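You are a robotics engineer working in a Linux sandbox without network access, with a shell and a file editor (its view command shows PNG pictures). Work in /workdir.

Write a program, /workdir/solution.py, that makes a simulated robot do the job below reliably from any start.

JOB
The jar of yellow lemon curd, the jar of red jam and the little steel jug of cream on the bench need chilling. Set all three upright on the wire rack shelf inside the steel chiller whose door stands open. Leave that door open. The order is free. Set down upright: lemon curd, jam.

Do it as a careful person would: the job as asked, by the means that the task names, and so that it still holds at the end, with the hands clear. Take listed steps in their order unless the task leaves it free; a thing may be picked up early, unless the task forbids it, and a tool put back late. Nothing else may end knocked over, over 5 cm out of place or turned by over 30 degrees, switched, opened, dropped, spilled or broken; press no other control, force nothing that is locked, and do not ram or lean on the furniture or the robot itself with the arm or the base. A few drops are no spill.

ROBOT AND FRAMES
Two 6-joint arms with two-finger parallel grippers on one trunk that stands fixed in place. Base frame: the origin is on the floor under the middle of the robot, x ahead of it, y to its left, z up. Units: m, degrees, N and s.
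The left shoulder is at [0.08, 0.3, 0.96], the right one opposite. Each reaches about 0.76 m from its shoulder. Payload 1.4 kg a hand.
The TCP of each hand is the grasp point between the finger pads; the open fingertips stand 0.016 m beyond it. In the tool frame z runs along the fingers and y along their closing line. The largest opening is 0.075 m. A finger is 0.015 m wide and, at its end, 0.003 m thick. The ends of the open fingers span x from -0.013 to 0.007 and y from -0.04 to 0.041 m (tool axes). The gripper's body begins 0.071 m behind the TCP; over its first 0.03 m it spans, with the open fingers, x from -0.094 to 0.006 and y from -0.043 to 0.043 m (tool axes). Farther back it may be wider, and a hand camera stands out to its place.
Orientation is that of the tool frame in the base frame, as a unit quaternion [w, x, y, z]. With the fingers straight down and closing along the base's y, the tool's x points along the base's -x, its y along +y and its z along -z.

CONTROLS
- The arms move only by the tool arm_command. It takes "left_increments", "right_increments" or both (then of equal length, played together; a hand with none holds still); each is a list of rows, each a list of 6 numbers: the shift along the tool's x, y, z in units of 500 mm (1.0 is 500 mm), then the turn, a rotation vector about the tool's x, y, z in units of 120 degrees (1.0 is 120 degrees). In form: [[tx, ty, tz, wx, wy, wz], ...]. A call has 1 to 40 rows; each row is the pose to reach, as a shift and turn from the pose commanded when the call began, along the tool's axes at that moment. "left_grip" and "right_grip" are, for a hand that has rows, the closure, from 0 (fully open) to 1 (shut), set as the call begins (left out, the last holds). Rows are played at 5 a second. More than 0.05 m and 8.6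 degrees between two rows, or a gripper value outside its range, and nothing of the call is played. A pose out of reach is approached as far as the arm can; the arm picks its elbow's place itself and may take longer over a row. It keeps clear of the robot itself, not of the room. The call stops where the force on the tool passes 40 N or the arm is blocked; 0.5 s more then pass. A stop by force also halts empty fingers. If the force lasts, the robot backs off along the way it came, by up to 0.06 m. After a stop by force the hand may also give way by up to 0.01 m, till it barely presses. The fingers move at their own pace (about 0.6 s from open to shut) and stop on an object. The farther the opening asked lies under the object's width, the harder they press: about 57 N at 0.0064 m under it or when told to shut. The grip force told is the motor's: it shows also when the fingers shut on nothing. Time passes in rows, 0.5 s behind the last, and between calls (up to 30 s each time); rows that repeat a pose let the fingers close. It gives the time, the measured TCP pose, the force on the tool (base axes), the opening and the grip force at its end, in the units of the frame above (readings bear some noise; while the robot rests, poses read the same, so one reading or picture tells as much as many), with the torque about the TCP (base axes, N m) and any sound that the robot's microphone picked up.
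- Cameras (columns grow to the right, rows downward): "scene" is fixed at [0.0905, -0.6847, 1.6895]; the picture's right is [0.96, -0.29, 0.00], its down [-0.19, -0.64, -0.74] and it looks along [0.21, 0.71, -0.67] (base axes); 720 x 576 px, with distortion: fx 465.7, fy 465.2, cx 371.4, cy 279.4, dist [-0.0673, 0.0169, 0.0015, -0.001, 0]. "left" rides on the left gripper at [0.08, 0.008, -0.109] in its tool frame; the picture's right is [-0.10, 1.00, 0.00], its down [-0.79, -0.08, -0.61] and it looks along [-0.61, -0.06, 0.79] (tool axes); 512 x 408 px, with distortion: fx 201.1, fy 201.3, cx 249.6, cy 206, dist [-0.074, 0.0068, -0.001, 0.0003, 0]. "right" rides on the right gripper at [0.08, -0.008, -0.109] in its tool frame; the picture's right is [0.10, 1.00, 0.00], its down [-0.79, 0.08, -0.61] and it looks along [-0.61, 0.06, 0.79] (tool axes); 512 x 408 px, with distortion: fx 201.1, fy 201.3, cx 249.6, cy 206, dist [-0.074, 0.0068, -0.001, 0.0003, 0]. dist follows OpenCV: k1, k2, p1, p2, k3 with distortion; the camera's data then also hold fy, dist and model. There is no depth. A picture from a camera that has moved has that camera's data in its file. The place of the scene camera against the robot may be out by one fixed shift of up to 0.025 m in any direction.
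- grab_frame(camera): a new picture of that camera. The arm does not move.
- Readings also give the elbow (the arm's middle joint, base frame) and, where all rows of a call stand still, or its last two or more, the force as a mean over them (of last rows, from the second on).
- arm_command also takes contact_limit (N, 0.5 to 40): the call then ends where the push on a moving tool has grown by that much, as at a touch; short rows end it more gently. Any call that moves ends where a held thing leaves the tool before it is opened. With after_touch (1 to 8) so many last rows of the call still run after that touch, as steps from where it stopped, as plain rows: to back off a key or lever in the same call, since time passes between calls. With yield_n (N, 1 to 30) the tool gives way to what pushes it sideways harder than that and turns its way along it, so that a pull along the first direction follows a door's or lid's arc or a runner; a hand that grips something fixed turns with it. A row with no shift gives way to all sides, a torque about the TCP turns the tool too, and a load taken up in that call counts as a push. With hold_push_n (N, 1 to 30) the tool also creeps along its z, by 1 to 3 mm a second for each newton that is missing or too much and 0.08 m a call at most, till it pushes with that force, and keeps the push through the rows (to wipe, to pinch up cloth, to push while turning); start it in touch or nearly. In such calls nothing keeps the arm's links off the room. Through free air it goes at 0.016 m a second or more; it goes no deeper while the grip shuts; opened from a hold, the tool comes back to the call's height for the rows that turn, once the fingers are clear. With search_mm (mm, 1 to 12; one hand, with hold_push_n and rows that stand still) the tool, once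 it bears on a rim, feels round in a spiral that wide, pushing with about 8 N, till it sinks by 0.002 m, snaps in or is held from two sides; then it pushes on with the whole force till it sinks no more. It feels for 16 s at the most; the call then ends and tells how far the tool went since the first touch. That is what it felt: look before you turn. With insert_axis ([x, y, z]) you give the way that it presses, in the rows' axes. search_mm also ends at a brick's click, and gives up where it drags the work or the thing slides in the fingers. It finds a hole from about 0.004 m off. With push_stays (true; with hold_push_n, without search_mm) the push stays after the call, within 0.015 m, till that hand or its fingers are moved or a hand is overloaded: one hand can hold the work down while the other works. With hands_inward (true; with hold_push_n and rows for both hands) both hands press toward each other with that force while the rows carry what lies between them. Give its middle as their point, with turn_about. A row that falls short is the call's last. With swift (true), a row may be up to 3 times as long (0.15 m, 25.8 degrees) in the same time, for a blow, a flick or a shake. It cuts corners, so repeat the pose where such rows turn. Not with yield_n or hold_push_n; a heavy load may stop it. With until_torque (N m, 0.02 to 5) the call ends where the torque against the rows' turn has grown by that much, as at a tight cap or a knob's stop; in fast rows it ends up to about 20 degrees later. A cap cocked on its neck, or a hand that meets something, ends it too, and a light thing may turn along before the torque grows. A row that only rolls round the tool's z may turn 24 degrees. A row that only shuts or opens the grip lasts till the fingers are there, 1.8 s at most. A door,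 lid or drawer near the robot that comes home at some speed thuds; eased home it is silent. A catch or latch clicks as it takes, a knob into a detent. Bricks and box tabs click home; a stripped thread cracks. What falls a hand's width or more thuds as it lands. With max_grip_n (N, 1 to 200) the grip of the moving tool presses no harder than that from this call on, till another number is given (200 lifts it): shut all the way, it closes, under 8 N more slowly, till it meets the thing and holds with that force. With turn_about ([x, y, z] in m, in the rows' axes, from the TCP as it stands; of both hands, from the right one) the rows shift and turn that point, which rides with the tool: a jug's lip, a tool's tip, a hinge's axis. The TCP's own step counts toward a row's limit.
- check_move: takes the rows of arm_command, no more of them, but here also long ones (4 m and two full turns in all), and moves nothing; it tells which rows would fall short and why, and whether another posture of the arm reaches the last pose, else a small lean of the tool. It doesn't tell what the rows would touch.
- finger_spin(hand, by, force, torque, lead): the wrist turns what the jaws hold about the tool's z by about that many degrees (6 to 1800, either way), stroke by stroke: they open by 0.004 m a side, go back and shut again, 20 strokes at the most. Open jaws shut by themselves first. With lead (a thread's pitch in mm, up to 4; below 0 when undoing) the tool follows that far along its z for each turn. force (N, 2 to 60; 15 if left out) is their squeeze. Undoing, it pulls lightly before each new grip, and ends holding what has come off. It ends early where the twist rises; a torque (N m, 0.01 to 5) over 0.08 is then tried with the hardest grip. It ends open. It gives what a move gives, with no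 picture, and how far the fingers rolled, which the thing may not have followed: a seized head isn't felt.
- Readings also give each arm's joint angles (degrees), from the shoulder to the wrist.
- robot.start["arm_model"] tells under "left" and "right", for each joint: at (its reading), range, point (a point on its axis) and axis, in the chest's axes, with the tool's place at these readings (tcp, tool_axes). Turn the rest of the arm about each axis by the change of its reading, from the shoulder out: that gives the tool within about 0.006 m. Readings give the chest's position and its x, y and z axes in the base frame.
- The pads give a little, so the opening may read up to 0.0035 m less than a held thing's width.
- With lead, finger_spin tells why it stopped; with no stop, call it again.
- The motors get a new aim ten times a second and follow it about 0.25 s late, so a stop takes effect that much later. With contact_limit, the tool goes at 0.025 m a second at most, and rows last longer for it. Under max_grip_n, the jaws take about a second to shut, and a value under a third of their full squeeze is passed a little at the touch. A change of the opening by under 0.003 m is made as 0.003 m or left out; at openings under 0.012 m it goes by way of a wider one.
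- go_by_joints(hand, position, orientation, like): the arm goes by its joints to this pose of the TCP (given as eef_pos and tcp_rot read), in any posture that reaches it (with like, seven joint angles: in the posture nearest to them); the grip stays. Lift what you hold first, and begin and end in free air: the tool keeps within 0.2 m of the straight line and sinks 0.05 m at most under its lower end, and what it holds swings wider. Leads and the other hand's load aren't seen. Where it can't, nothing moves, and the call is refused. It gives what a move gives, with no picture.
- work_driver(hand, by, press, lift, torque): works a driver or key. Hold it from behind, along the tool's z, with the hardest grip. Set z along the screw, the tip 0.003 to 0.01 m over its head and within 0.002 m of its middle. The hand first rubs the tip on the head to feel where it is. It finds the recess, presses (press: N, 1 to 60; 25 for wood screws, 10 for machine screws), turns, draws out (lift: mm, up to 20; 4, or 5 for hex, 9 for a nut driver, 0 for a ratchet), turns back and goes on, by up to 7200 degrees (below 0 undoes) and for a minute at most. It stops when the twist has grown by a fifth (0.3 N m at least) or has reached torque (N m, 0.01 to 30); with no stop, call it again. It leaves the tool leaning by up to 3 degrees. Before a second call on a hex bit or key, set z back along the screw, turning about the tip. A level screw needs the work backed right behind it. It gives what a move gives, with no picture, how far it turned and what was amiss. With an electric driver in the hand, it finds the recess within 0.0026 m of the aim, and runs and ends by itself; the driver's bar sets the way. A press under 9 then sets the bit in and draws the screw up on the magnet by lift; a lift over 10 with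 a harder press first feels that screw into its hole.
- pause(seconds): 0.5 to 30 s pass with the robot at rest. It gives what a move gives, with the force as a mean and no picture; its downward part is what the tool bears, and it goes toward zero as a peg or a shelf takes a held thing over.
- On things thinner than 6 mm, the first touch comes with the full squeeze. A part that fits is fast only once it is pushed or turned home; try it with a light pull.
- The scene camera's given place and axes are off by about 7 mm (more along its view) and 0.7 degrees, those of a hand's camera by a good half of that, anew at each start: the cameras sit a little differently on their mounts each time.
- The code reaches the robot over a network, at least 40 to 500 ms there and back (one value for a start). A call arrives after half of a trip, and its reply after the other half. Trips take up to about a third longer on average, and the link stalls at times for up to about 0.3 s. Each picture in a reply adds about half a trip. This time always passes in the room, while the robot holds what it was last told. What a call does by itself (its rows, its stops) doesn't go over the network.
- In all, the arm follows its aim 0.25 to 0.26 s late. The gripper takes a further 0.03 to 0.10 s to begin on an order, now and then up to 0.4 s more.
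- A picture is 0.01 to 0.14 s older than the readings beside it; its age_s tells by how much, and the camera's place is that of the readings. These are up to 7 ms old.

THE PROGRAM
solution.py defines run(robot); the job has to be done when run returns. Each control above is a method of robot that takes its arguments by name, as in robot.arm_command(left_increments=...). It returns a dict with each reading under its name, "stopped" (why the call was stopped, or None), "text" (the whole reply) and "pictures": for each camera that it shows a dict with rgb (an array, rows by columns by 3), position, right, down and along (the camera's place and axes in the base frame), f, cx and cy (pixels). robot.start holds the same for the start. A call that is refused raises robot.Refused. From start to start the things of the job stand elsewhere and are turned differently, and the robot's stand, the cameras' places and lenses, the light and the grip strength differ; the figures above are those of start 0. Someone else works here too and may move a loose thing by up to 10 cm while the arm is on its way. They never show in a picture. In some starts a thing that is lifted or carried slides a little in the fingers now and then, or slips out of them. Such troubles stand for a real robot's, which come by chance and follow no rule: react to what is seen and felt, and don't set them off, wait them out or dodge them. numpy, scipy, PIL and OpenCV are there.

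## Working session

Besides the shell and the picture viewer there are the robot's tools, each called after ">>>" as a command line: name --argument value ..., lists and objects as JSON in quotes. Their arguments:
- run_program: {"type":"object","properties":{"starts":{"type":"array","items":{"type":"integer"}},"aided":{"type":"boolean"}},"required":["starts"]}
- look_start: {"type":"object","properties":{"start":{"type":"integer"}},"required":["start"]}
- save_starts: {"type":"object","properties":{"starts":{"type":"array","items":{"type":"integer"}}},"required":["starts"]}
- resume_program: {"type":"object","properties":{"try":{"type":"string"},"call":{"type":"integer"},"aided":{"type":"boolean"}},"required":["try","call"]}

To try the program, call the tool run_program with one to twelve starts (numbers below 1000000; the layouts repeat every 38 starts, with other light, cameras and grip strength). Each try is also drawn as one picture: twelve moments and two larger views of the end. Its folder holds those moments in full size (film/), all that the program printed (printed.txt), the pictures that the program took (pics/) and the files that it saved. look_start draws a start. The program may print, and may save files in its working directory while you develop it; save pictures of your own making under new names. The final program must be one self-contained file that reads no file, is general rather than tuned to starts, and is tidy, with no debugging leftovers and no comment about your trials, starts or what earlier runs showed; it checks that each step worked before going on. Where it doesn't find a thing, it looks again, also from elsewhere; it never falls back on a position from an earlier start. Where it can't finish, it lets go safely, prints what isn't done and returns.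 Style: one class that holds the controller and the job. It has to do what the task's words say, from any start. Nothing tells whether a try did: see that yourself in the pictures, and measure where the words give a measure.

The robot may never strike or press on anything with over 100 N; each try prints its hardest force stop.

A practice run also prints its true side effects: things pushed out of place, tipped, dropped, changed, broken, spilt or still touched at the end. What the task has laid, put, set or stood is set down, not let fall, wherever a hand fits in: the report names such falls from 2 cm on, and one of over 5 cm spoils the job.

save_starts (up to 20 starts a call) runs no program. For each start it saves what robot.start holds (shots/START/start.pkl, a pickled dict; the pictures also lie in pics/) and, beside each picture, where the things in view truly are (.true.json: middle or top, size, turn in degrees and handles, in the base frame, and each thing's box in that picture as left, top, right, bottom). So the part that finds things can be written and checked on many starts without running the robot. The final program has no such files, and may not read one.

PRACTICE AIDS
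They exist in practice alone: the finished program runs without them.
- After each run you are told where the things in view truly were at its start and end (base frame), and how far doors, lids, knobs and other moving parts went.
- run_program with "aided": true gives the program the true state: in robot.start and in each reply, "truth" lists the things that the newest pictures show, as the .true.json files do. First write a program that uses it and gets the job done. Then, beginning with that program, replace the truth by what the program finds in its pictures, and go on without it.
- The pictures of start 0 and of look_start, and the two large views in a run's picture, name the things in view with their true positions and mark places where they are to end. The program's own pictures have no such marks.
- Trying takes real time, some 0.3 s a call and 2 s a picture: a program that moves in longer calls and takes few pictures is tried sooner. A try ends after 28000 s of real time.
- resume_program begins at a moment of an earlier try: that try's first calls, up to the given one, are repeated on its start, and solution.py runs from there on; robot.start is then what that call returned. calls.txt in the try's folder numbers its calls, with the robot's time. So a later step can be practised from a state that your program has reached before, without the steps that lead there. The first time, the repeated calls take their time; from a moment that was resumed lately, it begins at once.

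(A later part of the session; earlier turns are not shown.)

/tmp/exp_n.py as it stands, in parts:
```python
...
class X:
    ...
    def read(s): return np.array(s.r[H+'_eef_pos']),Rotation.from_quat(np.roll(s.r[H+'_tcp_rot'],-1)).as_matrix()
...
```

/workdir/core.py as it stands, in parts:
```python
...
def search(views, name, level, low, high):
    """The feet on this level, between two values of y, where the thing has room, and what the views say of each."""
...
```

>>> run_program --starts '[1012,1013,1014,1015,1016,1017,1018,1019,1020,1021,1023,1024]' --aided false

```text
start 1012: the program ran to its end; ended at 244 s after 221 calls; force stops 0; side effects: none; picture: runs/057_start1012/film.png
truly, at the start (base frame, m): little milk jug middle [0.442, -0.102, 0.93], turned 125.0 degrees; blast chiller shelf top [0.7, 0.24, 1.06], turned 90.0 degrees; lemon curd jar middle [0.489, 0.024, 0.957], turned 109.0 degrees; strawberry jam jar middle [0.446, -0.229, 0.957], turned 58.0 degrees; left dough roll middle [0.45, -0.346, 0.92], turned 90.0 degrees; small dough roll tray middle [0.45, -0.396, 0.906], turned -90.0 degrees; right dough roll middle [0.45, -0.446, 0.92], turned 90.0 degrees; blast chiller door middle [0.246, 0.469, 1.105], turned to 90.0 degrees (shut 0.0, open 100.0); spare lids drawer middle [0.574, 0.23, 0.711], slid to 0.0 (shut 0.0, open 0.42); dough prover door middle [0.548, -0.351, 1.106], turned to 0.0 degrees (shut 0.0, open 100.0); prover water dish middle [0.64, -0.44, 0.968], turned 90.0 degrees; bulk cupboard left door middle [0.428, -0.308, 0.501], turned to 0.0 degrees (shut 0.0, open 100.0); water jug middle [0.486, -0.697, 0.965], turned -130.0 degrees
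truly, at the end (base frame, m): little milk jug middle [0.593, 0.116, 1.09], turned 158.0 degrees; lemon curd jar middle [0.608, 0.235, 1.117], turned 114.0 degrees; strawberry jam jar middle [0.598, 0.363, 1.117], turned 87.0 degrees; blast chiller door middle [0.246, 0.469, 1.105], turned to 90.0 degrees (shut 0.0, open 100.0); left dough roll middle [0.45, -0.346, 0.92], turned 90.0 degrees; small dough roll tray middle [0.45, -0.396, 0.906], turned -90.0 degrees; right dough roll middle [0.45, -0.446, 0.92], turned 90.0 degrees; dough prover door middle [0.548, -0.351, 1.106], turned to 0.0 degrees (shut 0.0, open 100.0); mint leaves drawer middle [0.178, 0.439, 1.462], slid to 0.0 (shut 0.0, open 0.115)
truly, parts that move: blast chiller door turns from 0 (shut) to 100 (open) degrees: 90 at the start, 90 to 90 on the way, 90 at the end; spare lids drawer slides from 0 (shut) to 420 (open) mm: 0 at the start, 0 to 0 on the way, 0 at the end; dough prover door turns from 0 (shut) to 100 (open) degrees: 0 at the start, 0 to 0 on the way, 0 at the end; bulk cupboard left door turns from 0 (shut) to 100 (open) degrees: 0 at the start, 0 to 0 on the way, 0 at the end; blast chiller switch turns from 0 (shut) to 24 (open) degrees: 0 at the start, 0 to 0 on the way, 0 at the end; mint leaves drawer slides from 0 (shut) to 115 (open) mm: 0 at the start, 0 to 0 on the way, 0 at the end; dough prover switch turns from 0 (shut) to 24 (open) degrees: 0 at the start, 0 to 0 on the way, 0 at the end

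start 1013: the program ran to its end; ended at 336 s after 272 calls; force stops 0; side effects: spilled 6 ml or g; something was spilt; picture: runs/057_start1013/film.png
truly, at the start (base frame, m): little milk jug middle [0.472, -0.141, 0.93], turned 13.0 degrees; lemon curd jar middle [0.435, 0.006, 0.957], turned 75.0 degrees; strawberry jam jar middle [0.493, -0.248, 0.957], turned 157.0 degrees; left dough roll middle [0.45, -0.364, 0.92], turned 90.0 degrees; small dough roll tray middle [0.45, -0.414, 0.906], turned -90.0 degrees; right dough roll middle [0.45, -0.464, 0.92], turned 90.0 degrees; blast chiller door middle [0.246, 0.519, 1.105], turned to 90.0 degrees (shut 0.0, open 100.0); spare lids drawer middle [0.574, 0.28, 0.711], slid to 0.0 (shut 0.0, open 0.42); dough prover door middle [0.548, -0.301, 1.106], turned to 0.0 degrees (shut 0.0, open 100.0); prover water dish middle [0.64, -0.39, 0.968], turned 90.0 degrees; water jug middle [0.486, -0.647, 0.965], turned -130.0 degrees; bulk cupboard left door middle [0.428, -0.258, 0.501], turned to 0.0 degrees (shut 0.0, open 100.0)
truly, at the end (base frame, m): little milk jug middle [0.617, 0.293, 1.09], turned 33.0 degrees; lemon curd jar middle [0.603, 0.161, 1.117], turned 77.0 degrees; strawberry jam jar middle [0.609, 0.416, 1.117], turned 170.0 degrees; blast chiller door middle [0.246, 0.519, 1.105], turned to 90.0 degrees (shut 0.0, open 100.0); left dough roll middle [0.45, -0.364, 0.92], turned 90.0 degrees; dough prover door middle [0.548, -0.301, 1.106], turned to 0.0 degrees (shut 0.0, open 100.0); small dough roll tray middle [0.45, -0.414, 0.906], turned -90.0 degrees; right dough roll middle [0.45, -0.464, 0.92], turned 90.0 degrees; blast chiller switch middle [0.525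, 0.12, 1.346], turned to 0.0 degrees (shut 0.0, open 24.0); mint leaves drawer middle [0.178, 0.489, 1.462], slid to 0.0 (shut 0.0, open 0.115)
truly, parts that move: blast chiller door turns from 0 (shut) to 100 (open) degrees: 90 at the start, 90 to 90 on the way, 90 at the end; spare lids drawer slides from 0 (shut) to 420 (open) mm: 0 at the start, 0 to 0 on the way, 0 at the end; dough prover door turns from 0 (shut) to 100 (open) degrees: 0 at the start, 0 to 0 on the way, 0 at the end; bulk cupboard left door turns from 0 (shut) to 100 (open) degrees: 0 at the start, 0 to 0 on the way, 0 at the end; blast chiller switch turns from 0 (shut) to 24 (open) degrees: 0 at the start, 0 to 0 on the way, 0 at the end; mint leaves drawer slides from 0 (shut) to 115 (open) mm: 0 at the start, 0 to 0 on the way, 0 at the end; dough prover switch turns from 0 (shut) to 24 (open) degrees: 0 at the start, 0 to 0 on the way, 0 at the end
Trouble: the jug slipped out of the fingers.
Trouble: the jam is no longer where it was.

start 1014: the program ran to its end; ended at 381 s after 264 calls; force stops 0; side effects: none; picture: runs/057_start1014/film.png
truly, at the start (base frame, m): little milk jug middle [0.482, 0.105, 0.93], turned -136.0 degrees; lemon curd jar middle [0.489, 0.227, 0.957], turned -94.0 degrees; strawberry jam jar middle [0.438, -0.088, 0.957], turned -69.0 degrees; right dough roll middle [0.45, -0.3, 0.92], turned 90.0 degrees; small dough roll tray middle [0.45, -0.25, 0.906], turned -90.0 degrees; left dough roll middle [0.45, -0.2, 0.92], turned 90.0 degrees; blast chiller door middle [0.246, 0.419, 1.105], turned to 90.0 degrees (shut 0.0, open 100.0); spare lids drawer middle [0.574, 0.18, 0.711], slid to 0.0 (shut 0.0, open 0.42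); dough prover door middle [0.548, -0.401, 1.106], turned to 0.0 degrees (shut 0.0, open 100.0); prover water dish middle [0.64, -0.49, 0.968], turned 90.0 degrees; bulk cupboard left door middle [0.428, -0.358, 0.501], turned to 0.0 degrees (shut 0.0, open 100.0)
truly, at the end (base frame, m): little milk jug middle [0.6, 0.061, 1.09], turned -157.0 degrees; blast chiller shelf top [0.7, 0.19, 1.06], turned 90.0 degrees; lemon curd jar middle [0.604, 0.316, 1.117], turned -78.0 degrees; strawberry jam jar middle [0.603, 0.194, 1.117], turned -83.0 degrees; blast chiller door middle [0.246, 0.419, 1.105], turned to 90.0 degrees (shut 0.0, open 100.0); right dough roll middle [0.45, -0.3, 0.92], turned 90.0 degrees; left dough roll middle [0.45, -0.2, 0.92], turned 90.0 degrees; small dough roll tray middle [0.45, -0.25, 0.906], turned -90.0 degrees; dough prover door middle [0.548, -0.401, 1.106], turned to 0.0 degrees (shut 0.0, open 100.0); mint leaves drawer middle [0.178, 0.389, 1.462], slid to 0.0 (shut 0.0, open 0.115); blast chiller switch middle [0.525, 0.02, 1.346], turned to 0.0 degrees (shut 0.0, open 24.0)
truly, parts that move: blast chiller door turns from 0 (shut) to 100 (open) degrees: 90 at the start, 90 to 90 on the way, 90 at the end; spare lids drawer slides from 0 (shut) to 420 (open) mm: 0 at the start, 0 to 0 on the way, 0 at the end; dough prover door turns from 0 (shut) to 100 (open) degrees: 0 at the start, 0 to 0 on the way, 0 at the end; bulk cupboard left door turns from 0 (shut) to 100 (open) degrees: 0 at the start, 0 to 0 on the way, 0 at the end; mint leaves drawer slides from 0 (shut) to 115 (open) mm: 0 at the start, 0 to 0 on the way, 0 at the end; blast chiller switch turns from 0 (shut) to 24 (open) degrees: 0 at the start, 0 to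 0 on the way, 0 at the end; silver pearls drawer slides from 0 (shut) to 115 (open) mm: 0 at the start, 0 to 0 on the way, 0 at the end
Trouble: the lemon curd is no longer where it was.
Trouble: the lemon curd slipped out of the fingers.

start 1015: the program ran to its end; ended at 662 s after 480 calls; force stops 0; side effects: little jug tipped; spilled 38 ml or g; little jug was dropped, not set down; something was spilt; picture: runs/057_start1015/film.png
truly, at the start (base frame, m): little milk jug middle [0.454, -0.159, 0.93], turned -86.0 degrees; blast chiller shelf top [0.65, 0.24, 1.06], turned 90.0 degrees; lemon curd jar middle [0.413, -0.003, 0.957], turned -106.0 degrees; strawberry jam jar middle [0.416, -0.266, 0.957], turned -168.0 degrees; left dough roll middle [0.4, -0.399, 0.92], turned 90.0 degrees; small dough roll tray middle [0.4, -0.449, 0.906], turned -90.0 degrees; right dough roll middle [0.4, -0.499, 0.92], turned 90.0 degrees; spare lids drawer middle [0.524, 0.23, 0.711], slid to 0.0 (shut 0.0, open 0.42); blast chiller door middle [0.196, 0.469, 1.105], turned to 90.0 degrees (shut 0.0, open 100.0); dough prover door middle [0.498, -0.351, 1.106], turned to 0.0 degrees (shut 0.0, open 100.0); prover water dish middle [0.59, -0.44, 0.968], turned 90.0 degrees; water jug middle [0.436, -0.697, 0.965], turned -130.0 degrees; bulk cupboard left door middle [0.378, -0.308, 0.501], turned to 0.0 degrees (shut 0.0, open 100.0)
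truly, at the end (base frame, m): little milk jug middle [0.445, 0.06, 0.92], turned -174.0 degrees; blast chiller shelf top [0.65, 0.24, 1.06], turned 90.0 degrees; lemon curd jar middle [0.557, 0.364, 1.117], turned -98.0 degrees; strawberry jam jar middle [0.551, 0.115, 1.117], turned -149.0 degrees; blast chiller door middle [0.196, 0.469, 1.105], turned to 90.0 degrees (shut 0.0, open 100.0); left dough roll middle [0.4, -0.399, 0.92], turned 90.0 degrees; dough prover door middle [0.498, -0.351, 1.106], turned to 0.0 degrees (shut 0.0, open 100.0); small dough roll tray middle [0.4, -0.449, 0.906], turned -90.0 degrees; right dough roll middle [0.4, -0.499, 0.92], turned 90.0 degrees; blast chiller switch middle [0.475, 0.07, 1.346], turned to 0.0 degrees (shut 0.0, open 24.0); prover water dish middle [0.59, -0.44, 0.968], turned 90.0 degrees; mint leaves drawer middle [0.128, 0.439, 1.462], slid to 0.0 (shut 0.0, open 0.115)
truly, parts that move: spare lids drawer slides from 0 (shut) to 420 (open) mm: 0 at the start, 0 to 0 on the way, 0 at the end; blast chiller door turns from 0 (shut) to 100 (open) degrees: 90 at the start, 90 to 90 on the way, 90 at the end; dough prover door turns from 0 (shut) to 100 (open) degrees: 0 at the start, 0 to 0 on the way, 0 at the end; bulk cupboard left door turns from 0 (shut) to 100 (open) degrees: 0 at the start, 0 to 0 on the way, 0 at the end; blast chiller switch turns from 0 (shut) to 24 (open) degrees: 0 at the start, 0 to 0 on the way, 0 at the end; mint leaves drawer slides from 0 (shut) to 115 (open) mm: 0 at the start, 0 to 0 on the way, 0 at the end; dough prover switch turns from 0 (shut) to 24 (open) degrees: 0 at the start, 0 to 0 on the way, 0 at the end
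Trouble: the lemon curd is no longer where it was.
Trouble: the jug slipped out of the fingers.
Trouble: the left arm was stopped in row 2 (left hand): the held thing left the tool; the commanded pose is now the measured one.
Trouble: the jug slipped out of the fingers.
Trouble: the jug slipped out of the fingers.
Trouble: the jug slipped out of the fingers.
Trouble: the fingers have no room to take the jug.
Not done: the jug has not been seen to stand on the rack.

start 1016: the program ran to its end; ended at 262 s after 226 calls; force stops 0; side effects: none; picture: runs/057_start1016/film.png
truly, at the start (base frame, m): little milk jug middle [0.484, -0.09, 0.93], turned 177.0 degrees; lemon curd jar middle [0.436, 0.037, 0.957], turned -173.0 degrees; strawberry jam jar middle [0.475, -0.188, 0.957], turned -178.0 degrees; left dough roll middle [0.45, -0.342, 0.92], turned 90.0 degrees; small dough roll tray middle [0.45, -0.392, 0.906], turned -90.0 degrees; right dough roll middle [0.45, -0.442, 0.92], turned 90.0 degrees; blast chiller door middle [0.246, 0.519, 1.105], turned to 90.0 degrees (shut 0.0, open 100.0); spare lids drawer middle [0.574, 0.28, 0.711], slid to 0.0 (shut 0.0, open 0.42); dough prover door middle [0.548, -0.301, 1.106], turned to 0.0 degrees (shut 0.0, open 100.0); prover water dish middle [0.64, -0.39, 0.968], turned 90.0 degrees; water jug middle [0.486, -0.647, 0.965], turned -130.0 degrees; bulk cupboard left door middle [0.428, -0.258, 0.501], turned to 0.0 degrees (shut 0.0, open 100.0)
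truly, at the end (base frame, m): little milk jug middle [0.595, 0.291, 1.09], turned 172.0 degrees; lemon curd jar middle [0.602, 0.166, 1.117], turned -173.0 degrees; strawberry jam jar middle [0.603, 0.415, 1.117], turned -153.0 degrees; blast chiller door middle [0.246, 0.519, 1.105], turned to 90.0 degrees (shut 0.0, open 100.0); left dough roll middle [0.45, -0.342, 0.92], turned 90.0 degrees; small dough roll tray middle [0.45, -0.392, 0.906], turned -90.0 degrees; dough prover door middle [0.548, -0.301, 1.106], turned to 0.0 degrees (shut 0.0, open 100.0); right dough roll middle [0.45, -0.442, 0.92], turned 90.0 degrees; blast chiller switch middle [0.525, 0.12, 1.346], turned to 0.0 degrees (shut 0.0, open 24.0); mint leaves drawer middle [0.178, 0.489, 1.462], slid to 0.0 (shut 0.0, open 0.115); prover water dish middle [0.64, -0.39, 0.968], turned 90.0 degrees
truly, parts that move: blast chiller door turns from 0 (shut) to 100 (open) degrees: 90 at the start, 90 to 90 on the way, 90 at the end; spare lids drawer slides from 0 (shut) to 420 (open) mm: 0 at the start, 0 to 0 on the way, 0 at the end; dough prover door turns from 0 (shut) to 100 (open) degrees: 0 at the start, 0 to 0 on the way, 0 at the end; bulk cupboard left door turns from 0 (shut) to 100 (open) degrees: 0 at the start, 0 to 0 on the way, 0 at the end; blast chiller switch turns from 0 (shut) to 24 (open) degrees: 0 at the start, 0 to 0 on the way, 0 at the end; mint leaves drawer slides from 0 (shut) to 115 (open) mm: 0 at the start, 0 to 0 on the way, 0 at the end; dough prover switch turns from 0 (shut) to 24 (open) degrees: 0 at the start, 0 to 0 on the way, 0 at the end

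start 1017: the program ran to its end; ended at 316 s after 224 calls; force stops 0; side effects: none; picture: runs/057_start1017/film.png
truly, at the start (base frame, m): little milk jug middle [0.445, -0.113, 0.93], turned 145.0 degrees; lemon curd jar middle [0.47, 0.088, 0.957], turned 177.0 degrees; strawberry jam jar middle [0.494, -0.281, 0.957], turned -57.0 degrees; left dough roll middle [0.45, -0.396, 0.92], turned 90.0 degrees; small dough roll tray middle [0.45, -0.446, 0.906], turned -90.0 degrees; right dough roll middle [0.45, -0.496, 0.92], turned 90.0 degrees; blast chiller door middle [0.246, 0.419, 1.105], turned to 90.0 degrees (shut 0.0, open 100.0); spare lids drawer middle [0.574, 0.18, 0.711], slid to 0.0 (shut 0.0, open 0.42); dough prover door middle [0.548, -0.401, 1.106], turned to 0.0 degrees (shut 0.0, open 100.0); prover water dish middle [0.64, -0.49, 0.968], turned 90.0 degrees; bulk cupboard left door middle [0.428, -0.358, 0.501], turned to 0.0 degrees (shut 0.0, open 100.0)
truly, at the end (base frame, m): little milk jug middle [0.592, 0.317, 1.09], turned 165.0 degrees; lemon curd jar middle [0.6, 0.19, 1.117], turned 165.0 degrees; strawberry jam jar middle [0.61, 0.066, 1.117], turned -51.0 degrees; blast chiller door middle [0.246, 0.419, 1.105], turned to 90.0 degrees (shut 0.0, open 100.0); left dough roll middle [0.45, -0.396, 0.92], turned 90.0 degrees; small dough roll tray middle [0.45, -0.446, 0.906], turned -90.0 degrees; dough prover door middle [0.548, -0.401, 1.106], turned to 0.0 degrees (shut 0.0, open 100.0); right dough roll middle [0.45, -0.496, 0.92], turned 90.0 degrees; mint leaves drawer middle [0.178, 0.389, 1.462], slid to 0.0 (shut 0.0, open 0.115); blast chiller switch middle [0.525, 0.02, 1.346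], turned to 0.0 degrees (shut 0.0, open 24.0); marzipan fruit drawer middle [0.028, 0.389, 1.462], slid to 0.0 (shut 0.0, open 0.115)
truly, parts that move: blast chiller door turns from 0 (shut) to 100 (open) degrees: 90 at the start, 90 to 90 on the way, 90 at the end; spare lids drawer slides from 0 (shut) to 420 (open) mm: 0 at the start, 0 to 0 on the way, 0 at the end; dough prover door turns from 0 (shut) to 100 (open) degrees: 0 at the start, 0 to 0 on the way, 0 at the end; bulk cupboard left door turns from 0 (shut) to 100 (open) degrees: 0 at the start, 0 to 0 on the way, 0 at the end; mint leaves drawer slides from 0 (shut) to 115 (open) mm: 0 at the start, 0 to 0 on the way, 0 at the end; marzipan fruit drawer slides from 0 (shut) to 115 (open) mm: 0 at the start, 0 to 0 on the way, 0 at the end; blast chiller switch turns from 0 (shut) to 24 (open) degrees: 0 at the start, 0 to 0 on the way, 0 at the end; silver pearls drawer slides from 0 (shut) to 115 (open) mm: 0 at the start, 0 to 0 on the way, 0 at the end

start 1018: the program ran to its end; ended at 329 s after 271 calls; force stops 0; side effects: spilled 40 ml or g; little jug was dropped, not set down; something was spilt; picture: runs/057_start1018/film.png
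truly, at the start (base frame, m): little milk jug middle [0.446, -0.189, 0.93], turned 24.0 degrees; lemon curd jar middle [0.435, -0.015, 0.957], turned -169.0 degrees; strawberry jam jar middle [0.426, -0.301, 0.957], turned -21.0 degrees; left dough roll middle [0.4, -0.417, 0.92], turned 90.0 degrees; right dough roll middle [0.4, -0.517, 0.92], turned 90.0 degrees; small dough roll tray middle [0.4, -0.467, 0.906], turned -90.0 degrees; blast chiller door middle [0.196, 0.469, 1.105], turned to 90.0 degrees (shut 0.0, open 100.0); dough prover door middle [0.498, -0.351, 1.106], turned to 0.0 degrees (shut 0.0, open 100.0); water jug middle [0.436, -0.697, 0.965], turned -130.0 degrees; prover water dish middle [0.59, -0.44, 0.968], turned 90.0 degrees; spare lids drawer middle [0.524, 0.23, 0.711], slid to 0.0 (shut 0.0, open 0.42); dough prover switch middle [0.505, -0.51, 1.346], turned to 0.0 degrees (shut 0.0, open 24.0); blast chiller switch middle [0.475, 0.07, 1.346], turned to 0.0 degrees (shut 0.0, open 24.0)
truly, at the end (base frame, m): blast chiller shelf top [0.65, 0.24, 1.06], turned 90.0 degrees; lemon curd jar middle [0.557, 0.366, 1.117], turned -172.0 degrees; strawberry jam jar middle [0.559, 0.118, 1.117], turned -2.0 degrees; blast chiller door middle [0.196, 0.469, 1.105], turned to 90.0 degrees (shut 0.0, open 100.0); left dough roll middle [0.4, -0.417, 0.92], turned 90.0 degrees; dough prover door middle [0.498, -0.351, 1.106], turned to 0.0 degrees (shut 0.0, open 100.0); small dough roll tray middle [0.4, -0.467, 0.906], turned -90.0 degrees; right dough roll middle [0.4, -0.517, 0.92], turned 90.0 degrees; blast chiller switch middle [0.475, 0.07, 1.346], turned to 0.0 degrees (shut 0.0, open 24.0); mint leaves drawer middle [0.128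, 0.439, 1.462], slid to 0.0 (shut 0.0, open 0.115); prover water dish middle [0.59, -0.44, 0.968], turned 90.0 degrees
truly, parts that move: blast chiller door turns from 0 (shut) to 100 (open) degrees: 90 at the start, 90 to 90 on the way, 90 at the end; dough prover door turns from 0 (shut) to 100 (open) degrees: 0 at the start, 0 to 0 on the way, 0 at the end; spare lids drawer slides from 0 (shut) to 420 (open) mm: 0 at the start, 0 to 0 on the way, 0 at the end; dough prover switch turns from 0 (shut) to 24 (open) degrees: 0 at the start, 0 to 0 on the way, 0 at the end; blast chiller switch turns from 0 (shut) to 24 (open) degrees: 0 at the start, 0 to 0 on the way, 0 at the end; mint leaves drawer slides from 0 (shut) to 115 (open) mm: 0 at the start, 0 to 0 on the way, 0 at the end; silver pearls drawer slides from 0 (shut) to 115 (open) mm: 0 at the start, 0 to 0 on the way, 0 at the end; marzipan fruit drawer slides from 0 (shut) to 115 (open) mm: 0 at the start, 0 to 0 on the way, 0 at the end
Trouble: the jug slipped out of the fingers.
Not done: the jug has not been seen to stand on the rack.

start 1019: the program ran to its end; ended at 254 s after 223 calls; force stops 0; side effects: none; picture: runs/057_start1019/film.png
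truly, at the start (base frame, m): little milk jug middle [0.522, 0.222, 0.93], turned 19.0 degrees; blast chiller shelf top [0.75, 0.34, 1.06], turned 90.0 degrees; lemon curd jar middle [0.541, 0.348, 0.957], turned -115.0 degrees; strawberry jam jar middle [0.53, 0.128, 0.957], turned 90.0 degrees; right dough roll middle [0.5, -0.102, 0.92], turned 90.0 degrees; small dough roll tray middle [0.5, -0.052, 0.906], turned -90.0 degrees; spare lids drawer middle [0.624, 0.33, 0.711], slid to 0.0 (shut 0.0, open 0.42); dough prover door middle [0.598, -0.251, 1.106], turned to 0.0 degrees (shut 0.0, open 100.0); prover water dish middle [0.69, -0.34, 0.968], turned 90.0 degrees; left dough roll middle [0.5, -0.002, 0.92], turned 90.0 degrees; water jug middle [0.536, -0.597, 0.965], turned -130.0 degrees; blast chiller door middle [0.296, 0.569, 1.105], turned to 90.0 degrees (shut 0.0, open 100.0); bulk cupboard left door middle [0.478, -0.208, 0.501], turned to 0.0 degrees (shut 0.0, open 100.0)
truly, at the end (base frame, m): little milk jug middle [0.663, 0.341, 1.09], turned 13.0 degrees; blast chiller shelf top [0.75, 0.34, 1.06], turned 90.0 degrees; lemon curd jar middle [0.661, 0.465, 1.117], turned -118.0 degrees; strawberry jam jar middle [0.652, 0.211, 1.117], turned 92.0 degrees; blast chiller door middle [0.296, 0.569, 1.105], turned to 90.0 degrees (shut 0.0, open 100.0); right dough roll middle [0.5, -0.102, 0.92], turned 90.0 degrees; dough prover door middle [0.598, -0.251, 1.106], turned to 0.0 degrees (shut 0.0, open 100.0); small dough roll tray middle [0.5, -0.052, 0.906], turned -90.0 degrees; left dough roll middle [0.5, -0.002, 0.92], turned 90.0 degrees; blast chiller switch middle [0.575, 0.17, 1.346], turned to 0.0 degrees (shut 0.0, open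 24.0)
truly, parts that move: spare lids drawer slides from 0 (shut) to 420 (open) mm: 0 at the start, 0 to 0 on the way, 0 at the end; dough prover door turns from 0 (shut) to 100 (open) degrees: 0 at the start, 0 to 0 on the way, 0 at the end; blast chiller door turns from 0 (shut) to 100 (open) degrees: 90 at the start, 90 to 90 on the way, 90 at the end; bulk cupboard left door turns from 0 (shut) to 100 (open) degrees: 0 at the start, 0 to 0 on the way, 0 at the end; blast chiller switch turns from 0 (shut) to 24 (open) degrees: 0 at the start, 0 to 0 on the way, 0 at the end; dough prover switch turns from 0 (shut) to 24 (open) degrees: 0 at the start, 0 to 0 on the way, 0 at the end; mint leaves drawer slides from 0 (shut) to 115 (open) mm: 0 at the start, 0 to 0 on the way, 0 at the end
Trouble: the jam is no longer where it was.

start 1020: the program ran to its end; ended at 255 s after 211 calls; force stops 0; side effects: none; picture: runs/057_start1020/film.png
truly, at the start (base frame, m): little milk jug middle [0.538, 0.317, 0.93], turned -109.0 degrees; blast chiller shelf top [0.75, 0.44, 1.06], turned 90.0 degrees; lemon curd jar middle [0.486, 0.504, 0.957], turned -177.0 degrees; strawberry jam jar middle [0.481, 0.178, 0.957], turned 91.0 degrees; water jug middle [0.536, -0.497, 0.965], turned -130.0 degrees; right dough roll middle [0.5, -0.031, 0.92], turned 90.0 degrees; blast chiller door middle [0.296, 0.669, 1.105], turned to 90.0 degrees (shut 0.0, open 100.0); prover water dish middle [0.69, -0.24, 0.968], turned 90.0 degrees; dough prover door middle [0.598, -0.151, 1.106], turned to 0.0 degrees (shut 0.0, open 100.0); small dough roll tray middle [0.5, 0.019, 0.906], turned -90.0 degrees; nutmeg pot middle [0.582, -0.372, 0.567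], turned -86.0 degrees; left dough roll middle [0.5, 0.069, 0.92], turned 90.0 degrees; bulk cupboard left door middle [0.478, -0.108, 0.501], turned to 0.0 degrees (shut 0.0, open 100.0)
truly, at the end (base frame, m): little milk jug middle [0.642, 0.434, 1.09], turned -155.0 degrees; lemon curd jar middle [0.654, 0.563, 1.117], turned -173.0 degrees; strawberry jam jar middle [0.654, 0.31, 1.117], turned 93.0 degrees; dough prover door middle [0.598, -0.151, 1.106], turned to 0.0 degrees (shut 0.0, open 100.0); left dough roll middle [0.5, 0.069, 0.92], turned 90.0 degrees; blast chiller door middle [0.296, 0.669, 1.105], turned to 90.0 degrees (shut 0.0, open 100.0); right dough roll middle [0.5, -0.031, 0.92], turned 90.0 degrees; water jug middle [0.536, -0.497, 0.965], turned -130.0 degrees; small dough roll tray middle [0.5, 0.019, 0.906], turned -90.0 degrees; blast chiller switch middle [0.575, 0.27, 1.346], turned to 0.0 degrees (shut 0.0, open 24.0)
truly, parts that move: blast chiller door turns from 0 (shut) to 100 (open) degrees: 90 at the start, 90 to 90 on the way, 90 at the end; dough prover door turns from 0 (shut) to 100 (open) degrees: 0 at the start, 0 to 0 on the way, 0 at the end; bulk cupboard left door turns from 0 (shut) to 100 (open) degrees: 0 at the start, 0 to 0 on the way, 0 at the end; blast chiller switch turns from 0 (shut) to 24 (open) degrees: 0 at the start, 0 to 0 on the way, 0 at the end; dough prover switch turns from 0 (shut) to 24 (open) degrees: 0 at the start, 0 to 0 on the way, 0 at the end; spare lids drawer slides from 0 (shut) to 420 (open) mm: 0 at the start, 0 to 0 on the way, 0 at the end; mint leaves drawer slides from 0 (shut) to 115 (open) mm: 0 at the start, 0 to 0 on the way, 0 at the end

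start 1021: the program ran to its end; ended at 288 s after 258 calls; force stops 0; side effects: none; picture: runs/057_start1021/film.png
truly, at the start (base frame, m): little milk jug middle [0.602, 0.156, 0.93], turned 11.0 degrees; blast chiller shelf top [0.75, 0.44, 1.06], turned 90.0 degrees; lemon curd jar middle [0.513, 0.253, 0.957], turned 63.0 degrees; strawberry jam jar middle [0.515, -0.001, 0.957], turned 9.0 degrees; right dough roll middle [0.5, -0.258, 0.92], turned 90.0 degrees; small dough roll tray middle [0.5, -0.208, 0.906], turned -90.0 degrees; left dough roll middle [0.5, -0.158, 0.92], turned 90.0 degrees; water jug middle [0.536, -0.497, 0.965], turned -130.0 degrees; spare lids drawer middle [0.624, 0.43, 0.711], slid to 0.0 (shut 0.0, open 0.42); prover water dish middle [0.69, -0.24, 0.968], turned 90.0 degrees; dough prover door middle [0.598, -0.151, 1.106], turned to 0.0 degrees (shut 0.0, open 100.0)
truly, at the end (base frame, m): little milk jug middle [0.669, 0.444, 1.09], turned 4.0 degrees; lemon curd jar middle [0.653, 0.319, 1.117], turned 64.0 degrees; strawberry jam jar middle [0.654, 0.569, 1.117], turned 14.0 degrees; right dough roll middle [0.5, -0.258, 0.92], turned 90.0 degrees; small dough roll tray middle [0.5, -0.208, 0.906], turned -90.0 degrees; left dough roll middle [0.5, -0.158, 0.92], turned 90.0 degrees; dough prover door middle [0.598, -0.151, 1.106], turned to 0.0 degrees (shut 0.0, open 100.0); water jug middle [0.536, -0.497, 0.965], turned -130.0 degrees; blast chiller door middle [0.296, 0.669, 1.105], turned to 90.0 degrees (shut 0.0, open 100.0); blast chiller switch middle [0.575, 0.27, 1.346], turned to 0.0 degrees (shut 0.0, open 24.0)
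truly, parts that move: spare lids drawer slides from 0 (shut) to 420 (open) mm: 0 at the start, 0 to 0 on the way, 0 at the end; dough prover door turns from 0 (shut) to 100 (open) degrees: 0 at the start, 0 to 0 on the way, 0 at the end; blast chiller switch turns from 0 (shut) to 24 (open) degrees: 0 at the start, 0 to 0 on the way, 0 at the end; blast chiller door turns from 0 (shut) to 100 (open) degrees: 90 at the start, 90 to 90 on the way, 90 at the end; mint leaves drawer slides from 0 (shut) to 115 (open) mm: 0 at the start, 0 to 0 on the way, 0 at the end

start 1023: the program ran to its end; ended at 372 s after 293 calls; force stops 0; side effects: none; picture: runs/057_start1023/film.png
truly, at the start (base frame, m): little milk jug middle [0.492, -0.257, 0.93], turned 83.0 degrees; blast chiller shelf top [0.75, 0.19, 1.06], turned 90.0 degrees; lemon curd jar middle [0.54, -0.041, 0.957], turned 111.0 degrees; strawberry jam jar middle [0.55, -0.361, 0.957], turned -4.0 degrees; blast chiller door middle [0.296, 0.419, 1.105], turned to 90.0 degrees (shut 0.0, open 100.0); left dough roll middle [0.5, -0.489, 0.92], turned 90.0 degrees; small dough roll tray middle [0.5, -0.539, 0.906], turned -90.0 degrees; spare lids drawer middle [0.624, 0.18, 0.711], slid to 0.0 (shut 0.0, open 0.42); right dough roll middle [0.5, -0.589, 0.92], turned 90.0 degrees; dough prover door middle [0.598, -0.401, 1.106], turned to -0.0 degrees (shut 0.0, open 100.0); bulk cupboard left door middle [0.478, -0.358, 0.501], turned to 0.0 degrees (shut 0.0, open 100.0); prover water dish middle [0.69, -0.49, 0.968], turned 90.0 degrees
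truly, at the end (base frame, m): little milk jug middle [0.649, 0.191, 1.09], turned 156.0 degrees; lemon curd jar middle [0.655, 0.061, 1.117], turned 112.0 degrees; strawberry jam jar middle [0.653, 0.313, 1.117], turned 48.0 degrees; blast chiller door middle [0.296, 0.419, 1.105], turned to 90.0 degrees (shut 0.0, open 100.0); left dough roll middle [0.5, -0.489, 0.92], turned 90.0 degrees; dough prover door middle [0.598, -0.401, 1.106], turned to -0.0 degrees (shut 0.0, open 100.0); small dough roll tray middle [0.5, -0.539, 0.906], turned -90.0 degrees; mint leaves drawer middle [0.228, 0.389, 1.462], slid to 0.0 (shut 0.0, open 0.115); right dough roll middle [0.5, -0.589, 0.92], turned 90.0 degrees
truly, parts that move: blast chiller door turns from 0 (shut) to 100 (open) degrees: 90 at the start, 90 to 90 on the way, 90 at the end; spare lids drawer slides from 0 (shut) to 420 (open) mm: 0 at the start, 0 to 0 on the way, 0 at the end; dough prover door turns from 0 (shut) to 100 (open) degrees: -0 at the start, -0 to -0 on the way, -0 at the end; bulk cupboard left door turns from 0 (shut) to 100 (open) degrees: 0 at the start, 0 to 0 on the way, 0 at the end; mint leaves drawer slides from 0 (shut) to 115 (open) mm: 0 at the start, 0 to 0 on the way, 0 at the end; blast chiller switch turns from 0 (shut) to 24 (open) degrees: 0 at the start, 0 to 0 on the way, 0 at the end; dough prover switch turns from 0 (shut) to 24 (open) degrees: 0 at the start, 0 to 0 on the way, 0 at the end; silver pearls drawer slides from 0 (shut) to 115 (open) mm: 0 at the start, 0 to 0 on the way, 0 at the end
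Trouble: the jam is no longer where it was.
Trouble: the jam slipped out of the fingers.

start 1024: the program ran to its end; ended at 230 s after 210 calls; force stops 0; side effects: none; picture: runs/057_start1024/film.png
truly, at the start (base frame, m): little milk jug middle [0.457, 0.049, 0.93], turned -46.0 degrees; lemon curd jar middle [0.45, 0.237, 0.957], turned 150.0 degrees; strawberry jam jar middle [0.452, -0.059, 0.957], turned -114.0 degrees; small dough roll tray middle [0.45, -0.231, 0.906], turned -90.0 degrees; left dough roll middle [0.45, -0.181, 0.92], turned 90.0 degrees; blast chiller door middle [0.246, 0.419, 1.105], turned to 90.0 degrees (shut 0.0, open 100.0); spare lids drawer middle [0.574, 0.18, 0.711], slid to 0.0 (shut 0.0, open 0.42); dough prover door middle [0.548, -0.401, 1.106], turned to 0.0 degrees (shut 0.0, open 100.0); prover water dish middle [0.64, -0.49, 0.968], turned 90.0 degrees; bulk cupboard left door middle [0.428, -0.358, 0.501], turned to 0.0 degrees (shut 0.0, open 100.0)
truly, at the end (base frame, m): little milk jug middle [0.608, 0.057, 1.09], turned -31.0 degrees; lemon curd jar middle [0.609, 0.312, 1.117], turned 171.0 degrees; strawberry jam jar middle [0.607, 0.189, 1.117], turned -126.0 degrees; blast chiller door middle [0.246, 0.419, 1.105], turned to 90.0 degrees (shut 0.0, open 100.0); right dough roll middle [0.45, -0.281, 0.92], turned 90.0 degrees; small dough roll tray middle [0.45, -0.231, 0.906], turned -90.0 degrees; left dough roll middle [0.45, -0.181, 0.92], turned 90.0 degrees; dough prover door middle [0.548, -0.401, 1.106], turned to 0.0 degrees (shut 0.0, open 100.0); mint leaves drawer middle [0.178, 0.389, 1.462], slid to 0.0 (shut 0.0, open 0.115)
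truly, parts that move: blast chiller door turns from 0 (shut) to 100 (open) degrees: 90 at the start, 90 to 90 on the way, 90 at the end; spare lids drawer slides from 0 (shut) to 420 (open) mm: 0 at the start, 0 to 0 on the way, 0 at the end; dough prover door turns from 0 (shut) to 100 (open) degrees: 0 at the start, 0 to 0 on the way, 0 at the end; bulk cupboard left door turns from 0 (shut) to 100 (open) degrees: 0 at the start, 0 to 0 on the way, 0 at the end; mint leaves drawer slides from 0 (shut) to 115 (open) mm: 0 at the start, 0 to 0 on the way, 0 at the end; blast chiller switch turns from 0 (shut) to 24 (open) degrees: 0 at the start, 0 to 0 on the way, 0 at the end; silver pearls drawer slides from 0 (shut) to 115 (open) mm: 0 at the start, 0 to 0 on the way, 0 at the end
```

```bash
cd /workdir; for r in $(ls -d runs/0[2-5]*_start* | awk -F_ '!s[$1]++'); do echo $r $(grep -A2 "^BY_BODY" $r/solution.py | tr '\n' ' ' | grep -o "height=[0-9.]*\|squeeze=[0-9.]*\|pace=[0-9.]*" | head -3 | tr '\n' ' '); done; for s in 1013 1015 1018; do ls runs/057_start$s/pics | grep png | tr '\n' ' ' | cut -c1-1500; echo; done
```

```text
runs/020_start1
runs/021_start4
runs/022_start1
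runs/023_start1
runs/024_start1
runs/025_start1
runs/026_start1
runs/027_start1
runs/028_start1
runs/029_start76
runs/030_start79
runs/031_start79
runs/032_start79
runs/033_start79
runs/034_start79
runs/035_start79
runs/036_start79
runs/037_start79
runs/038_start79
runs/039_start79
runs/040_start79
runs/041_start79
runs/042_start103 height=0.038 squeeze=15 height=0.039
runs/043_start77 height=0.038 squeeze=15 height=0.039
runs/044_start1
runs/045_start79
runs/046_start79
runs/047_start79
runs/048_start79
runs/049_start100 height=0.038 squeeze=15 pace=0.015
runs/050_start79
runs/051_start94
runs/052_start108 height=0.038 squeeze=10 pace=0.015
runs/053_start116 height=0.038 squeeze=10 pace=0.015
runs/054_start165
runs/055_start141 height=0.038 squeeze=10 pace=0.015
runs/056_start1000 height=0.038 squeeze=10 pace=0.015
runs/057_start1012 height=0.038 squeeze=10 pace=0.015
000_left.png 000_right.png 000_scene.png 016_left.png 017_right.png 018_scene.png 024_left.png 025_right.png 026_scene.png 031_left.png 034_left.png 038_left.png 057_left.png 088_left.png 089_right.png 090_scene.png 097_left.png 098_right.png 099_scene.png 103_left.png 106_left.png 110_left.png 131_left.png 132_right.png 133_scene.png 138_left.png 139_right.png 140_scene.png 143_left.png 147_left.png 150_left.png 164_left.png 190_left.png 191_right.png 192_scene.png 199_left.png 200_right.png 201_scene.png 204_right.png 212_left.png 213_right.png 214_scene.png 224_left.png 225_right.png 226_scene.png 230_left.png 234_left.png 238_left.png 266_left.png 295_left.png 296_right.png 297_scene.png 302_left.png 303_right.png 304_scene.png 

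000_left.png 000_right.png 000_scene.png 017_left.png 018_right.png 019_scene.png 025_left.png 026_right.png 028_scene.png 033_left.png 040_left.png 041_right.png 043_scene.png 054_left.png 056_right.png 057_scene.png 062_right.png 065_right.png 069_right.png 094_right.png 127_left.png 128_right.png 129_scene.png 142_left.png 143_right.png 144_scene.png 148_left.png 153_left.png 156_left.png 178_left.png 208_left.png 209_right.png 210_scene.png 218_left.png 219_right.png 220_scene.png 224_right.png 228_right.png 232_right.png 248_left.png 249_right.png 250_scene.png 261_left.png 262_right.png 263_scene.png 267_left.png 270_left.png 274_left.png 290_left.png 291_right.png 292_scene.png 297_left.png 298_right.png 299_scene.png 309_left.png 310_right.png 311_scene.png 314_right.png 318_right.png 321_right.png 332_right.png 351_left.png 352_right.png 353_scene.png 363_left.png 364_right.png 365_scene.png 370_left.png 374_left.png 377_left.png 391_left.png 392_right.png 393_scene.png 402_left.png 403_right.png 404_scene.png 408_right.png 412_right.png 415_right.png 427_right.png 453_left.png 454_right.png 455_scene.png 466_left.png 467_right.png 468_scene.png 473_left.png 476_left.png 479_left.png 495_left.png 496_right.png 497_scene.png 502_left.png 503_right.png 504_scene.png 508_left.png 509_right.png 510_scene.png 512_left.png 513_right.png 514_scene.png 520_left.png 521_right.png 522_scene.png 

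000_left.png 000_right.png 000_scene.png 018_left.png 019_right.png 020_scene.png 028_left.png 029_right.png 030_scene.png 036_left.png 040_left.png 043_left.png 069_left.png 102_left.png 103_right.png 104_scene.png 111_left.png 112_right.png 114_scene.png 120_right.png 126_right.png 129_right.png 154_right.png 187_left.png 188_right.png 189_scene.png 196_left.png 197_right.png 198_scene.png 208_left.png 209_right.png 210_scene.png 215_left.png 220_left.png 223_left.png 245_left.png 246_right.png 247_scene.png 257_left.png 258_right.png 259_scene.png 265_left.png 266_right.png 267_scene.png 272_left.png 273_right.png 274_scene.png 284_left.png 285_right.png 286_scene.png 296_left.png 297_right.png 298_scene.png 303_left.png 304_right.png 305_scene.png 
```

View /workdir/runs/057_start1018/film.png

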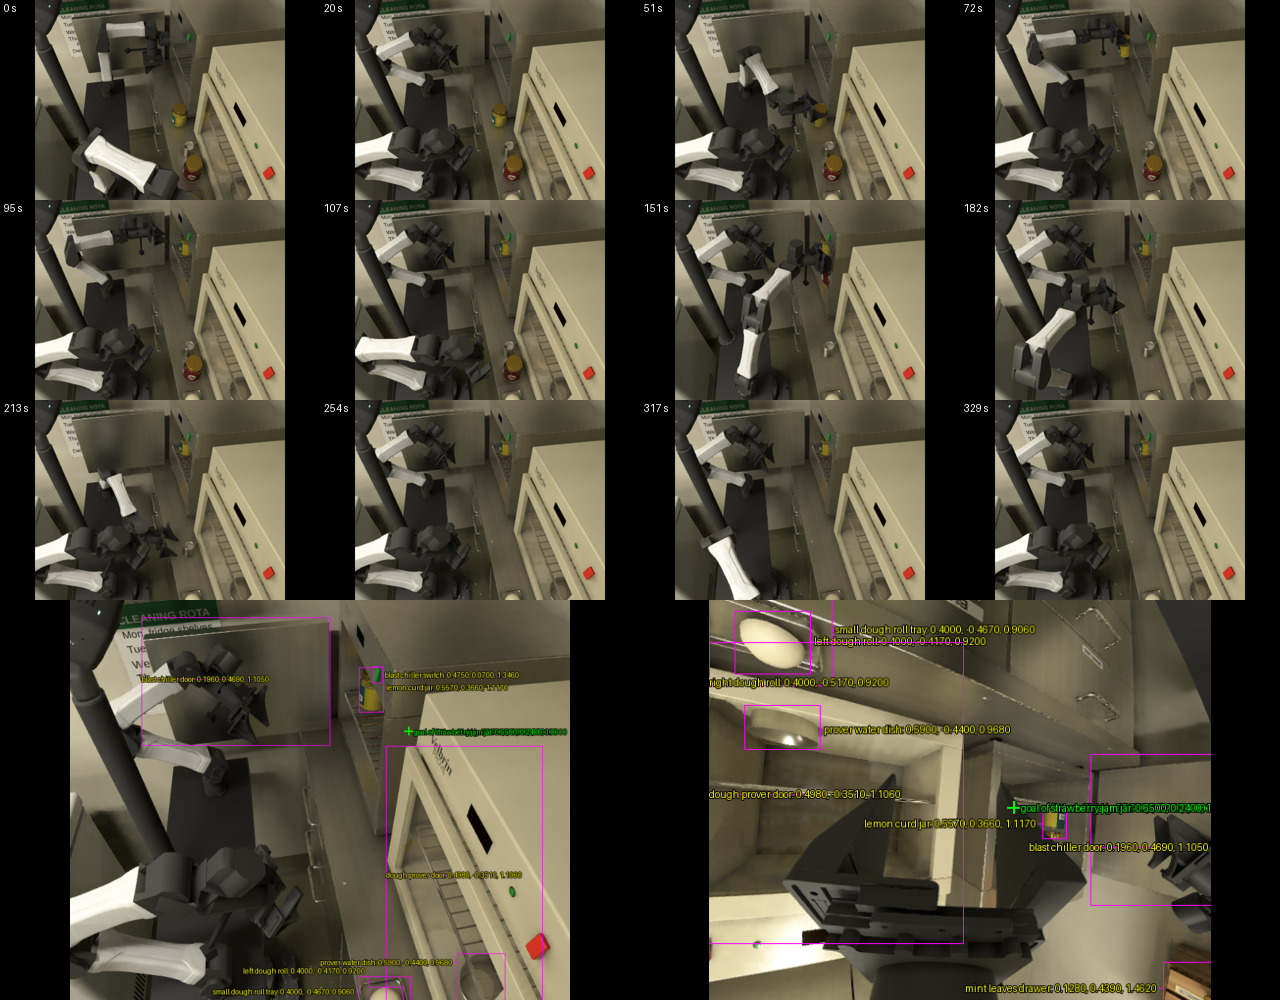

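```bash
cd /workdir && for r in 056_start1007 057_start1013 057_start1015 057_start1018; do echo $r; awk '{printf "%s:%s%s ", $1, $2, substr($4,1,2)}' runs/$r/calls.txt | fold -w 4000 | python -c "
import sys,re
t=sys.stdin.read().replace('\n','').split()
lo={'056_start1007':(150,215),'057_start1013':(125,185),'057_start1015':(215,270),'057_start1018':(195,250)}['$r']
print(' '.join(x for x in t if lo[0]<=float(re.search(r':([0-9.]+)',x).group(1))<=lo[1]))"; done; cat dev/exp_probe.py | head -40
```

```text
056_start1007
144:150.3ar 145:151.3ar 146:151.4gr 147:151.7gr 148:152.1gr 149:157.1ar 150:158.5ar 151:159.7ar 152:159.7gr 153:160.0gr 154:160.4gr 155:169.2ar 156:170.7ar 157:170.8gr 158:172.6ar 159:173.7ar 160:174.5ar 161:174.5gr 162:176.3ar 163:177.0ar 164:177.1gr 165:178.7ar 166:179.9ar 167:183.3ar 168:184.3ar 169:185.2ar 170:186.0ar 171:187.0ar 172:189.1ar 173:190.5ar 174:192.4ar 175:193.2ar 176:194.7ar 177:195.8ar 178:195.8gr 179:196.1gr 180:196.5gr 181:204.2ar 182:205.8ar 183:207.2ar 184:207.2gr 185:207.6gr 186:208.0gr 187:213.6ar 188:214.9ar
057_start1013
103:125.3ar 104:127.5ar 105:128.6ar 106:130.7ar 107:131.5ar 108:133.1ar 109:134.4ar 110:135.4ar 111:136.4ar 112:136.6gr 113:137.0gr 114:137.4gr 115:145.4ar 116:146.8ar 117:148.1ar 118:148.2gr 119:148.7gr 120:149.1gr 121:154.6ar 122:156.2ar 123:156.4gr 124:158.2ar 125:159.3ar 126:159.5gr 127:161.0ar 128:162.0ar 129:162.2gr 130:163.8ar 131:165.0ar 132:168.3ar 133:169.3ar 134:170.4ar 135:171.2ar 136:172.3ar 137:174.6ar 138:176.0ar 139:177.5ar 140:178.9ar 141:179.1gr 142:180.2ar 143:181.0ar 144:182.3ar 145:183.5ar 146:184.6ar
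057_start1015
172:215.2ar 173:216.3ar 174:217.4ar 175:218.5ar 176:219.6ar 177:220.6ar 178:221.8ar 179:222.0gr 180:222.4gr 181:222.9gr 182:230.6ar 183:232.1ar 184:233.5ar 185:235.8ar 186:237.3ar 187:238.8ar 188:238.9gr 189:239.5gr 190:240.1gr 191:248.4ar 192:249.9ar 193:251.8ar 194:251.9gr 195:253.7ar 196:255.0ar 197:255.2gr 198:256.8ar 199:257.9ar 200:258.8ar 201:258.9gr 202:260.8ar 203:262.0ar 204:265.5ar 205:266.6ar 206:267.7ar 207:268.8ar 208:269.9ar
057_start1018
175:196.0ar 176:197.3ar 177:198.7ar 178:199.9ar 179:201.1ar 180:201.2gr 181:201.5gr 182:201.9gr 183:205.9ar 184:207.1ar 185:208.3ar 186:209.9ar 187:210.0gr 188:211.6ar 189:212.8ar 190:213.6ar 191:213.7gr 192:215.4ar 193:216.4ar 194:216.4gr 195:218.0ar 196:219.2ar 197:220.0ar 198:220.8ar 199:221.6ar 200:222.3ar 201:223.2ar 202:224.0ar 203:227.2ar 204:228.2ar 205:229.2ar 206:230.4ar 207:233.3ar 208:235.3ar 209:236.1ar 210:237.5ar 211:238.7ar 212:239.7ar 213:240.7ar 214:240.7gr 215:241.2gr 216:241.5gr 217:248.8ar


def run(robot):
    np.set_printoptions(suppress=True, linewidth=200)
    job = Dev(robot); job.setup()
    for hand in SIDE: job.calibrate(hand)
    job.find_room()
    for hand in SIDE:
        job.rest[hand] = job.choose_rest(hand); job.step_clear(hand); job.travel(hand, job.rest[hand])
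    job.survey()
    for _ in range(3):
        m = job.plan(job.things); h = m.hand; thing = m.thing; grip = m.grip; planned = thing.foot
        job.travel(h, backed_off(grip, 0.09) + 0.015 * RISE)
        job.follow_thing(job.look(h), thing)
        if np.linalg.norm(thing.foot - planned) < 0.02: break
    for d in (0.06, 0.03):
        grip = grip_poses(thing.shape, thing.foot, grip[3], 2); job.creep(h, backed_off(grip, d)); job.follow_thing(job.look(h), thing)
    job.creep(h, grip)
    for z in (0.119, 0.115, 0.107, 0.103, 0.099, 0.096, 0.093, 0.090, 0.087, 0.084):
        g = grip.copy(); g[2] = 0.9 + z
        job.follow(h, [g], 0.005); job.settle(h, g, 0.0015, 4)
        p0 = job.pose(h); F0 = job.state[h + '_contact_force']
        job.grip(h, 1.0); w = job.opening(h); p1 = job.pose(h)
        job.picture(h); t = job.truth(thing.name)
        print(z, p0[:3].round(4), p0[3:].round(1), 'lead', (job.lead(h)[0] * 1e3).round(), 'F', F0, 'w', w, 'moved', ((p1 - p0)[:3] * 1e3).round(1), 'jar', t[0].round(3), t[2])
        job.grip(h, 0.0)
    pickle.dump((job.log, job.calls), open('log.pkl', 'wb'))
```

```bash
cd /workdir && cp solution.py /tmp/final_v6.py && rm -rf /tmp/src_v6 && cp -r src /tmp/src_v6 && cat > solution.py <<'E'
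import numpy as np


def run(robot):
    s = robot.start
    print(s['text'][:900])
    for cam in ('scene', 'left', 'right'):
        r = robot.grab_frame(camera=cam)
        for t in r.get('truth') or []:
            if 'milk' in t['name']:
                print(cam, r['time_s'], t['centre'], 'yaw', t['yaw'], 'tilt', t['tilt'])
E
sed -n 96,104p runs/057_start1013/calls.txt | tr '\n' ';'; sed -n 204,216p runs/057_start1015/calls.txt | tr '\n' ';'
```

```text
96 116.2 s arm_command;97 119.7 s arm_command;98 120.7 s arm_command;99 121.8 s arm_command;100 122.8 s arm_command;101 123.7 s arm_command;102 124.5 s arm_command;103 125.3 s arm_command;104 127.5 s arm_command;204 265.5 s arm_command;205 266.6 s arm_command;206 267.7 s arm_command;207 268.8 s arm_command;208 269.9 s arm_command;209 272.5 s arm_command;210 274.5 s arm_command;211 275.4 s arm_command;212 276.8 s arm_command;213 278.2 s arm_command;214 279.3 s arm_command;215 280.4 s arm_command;216 280.5 s grab_frame;
```

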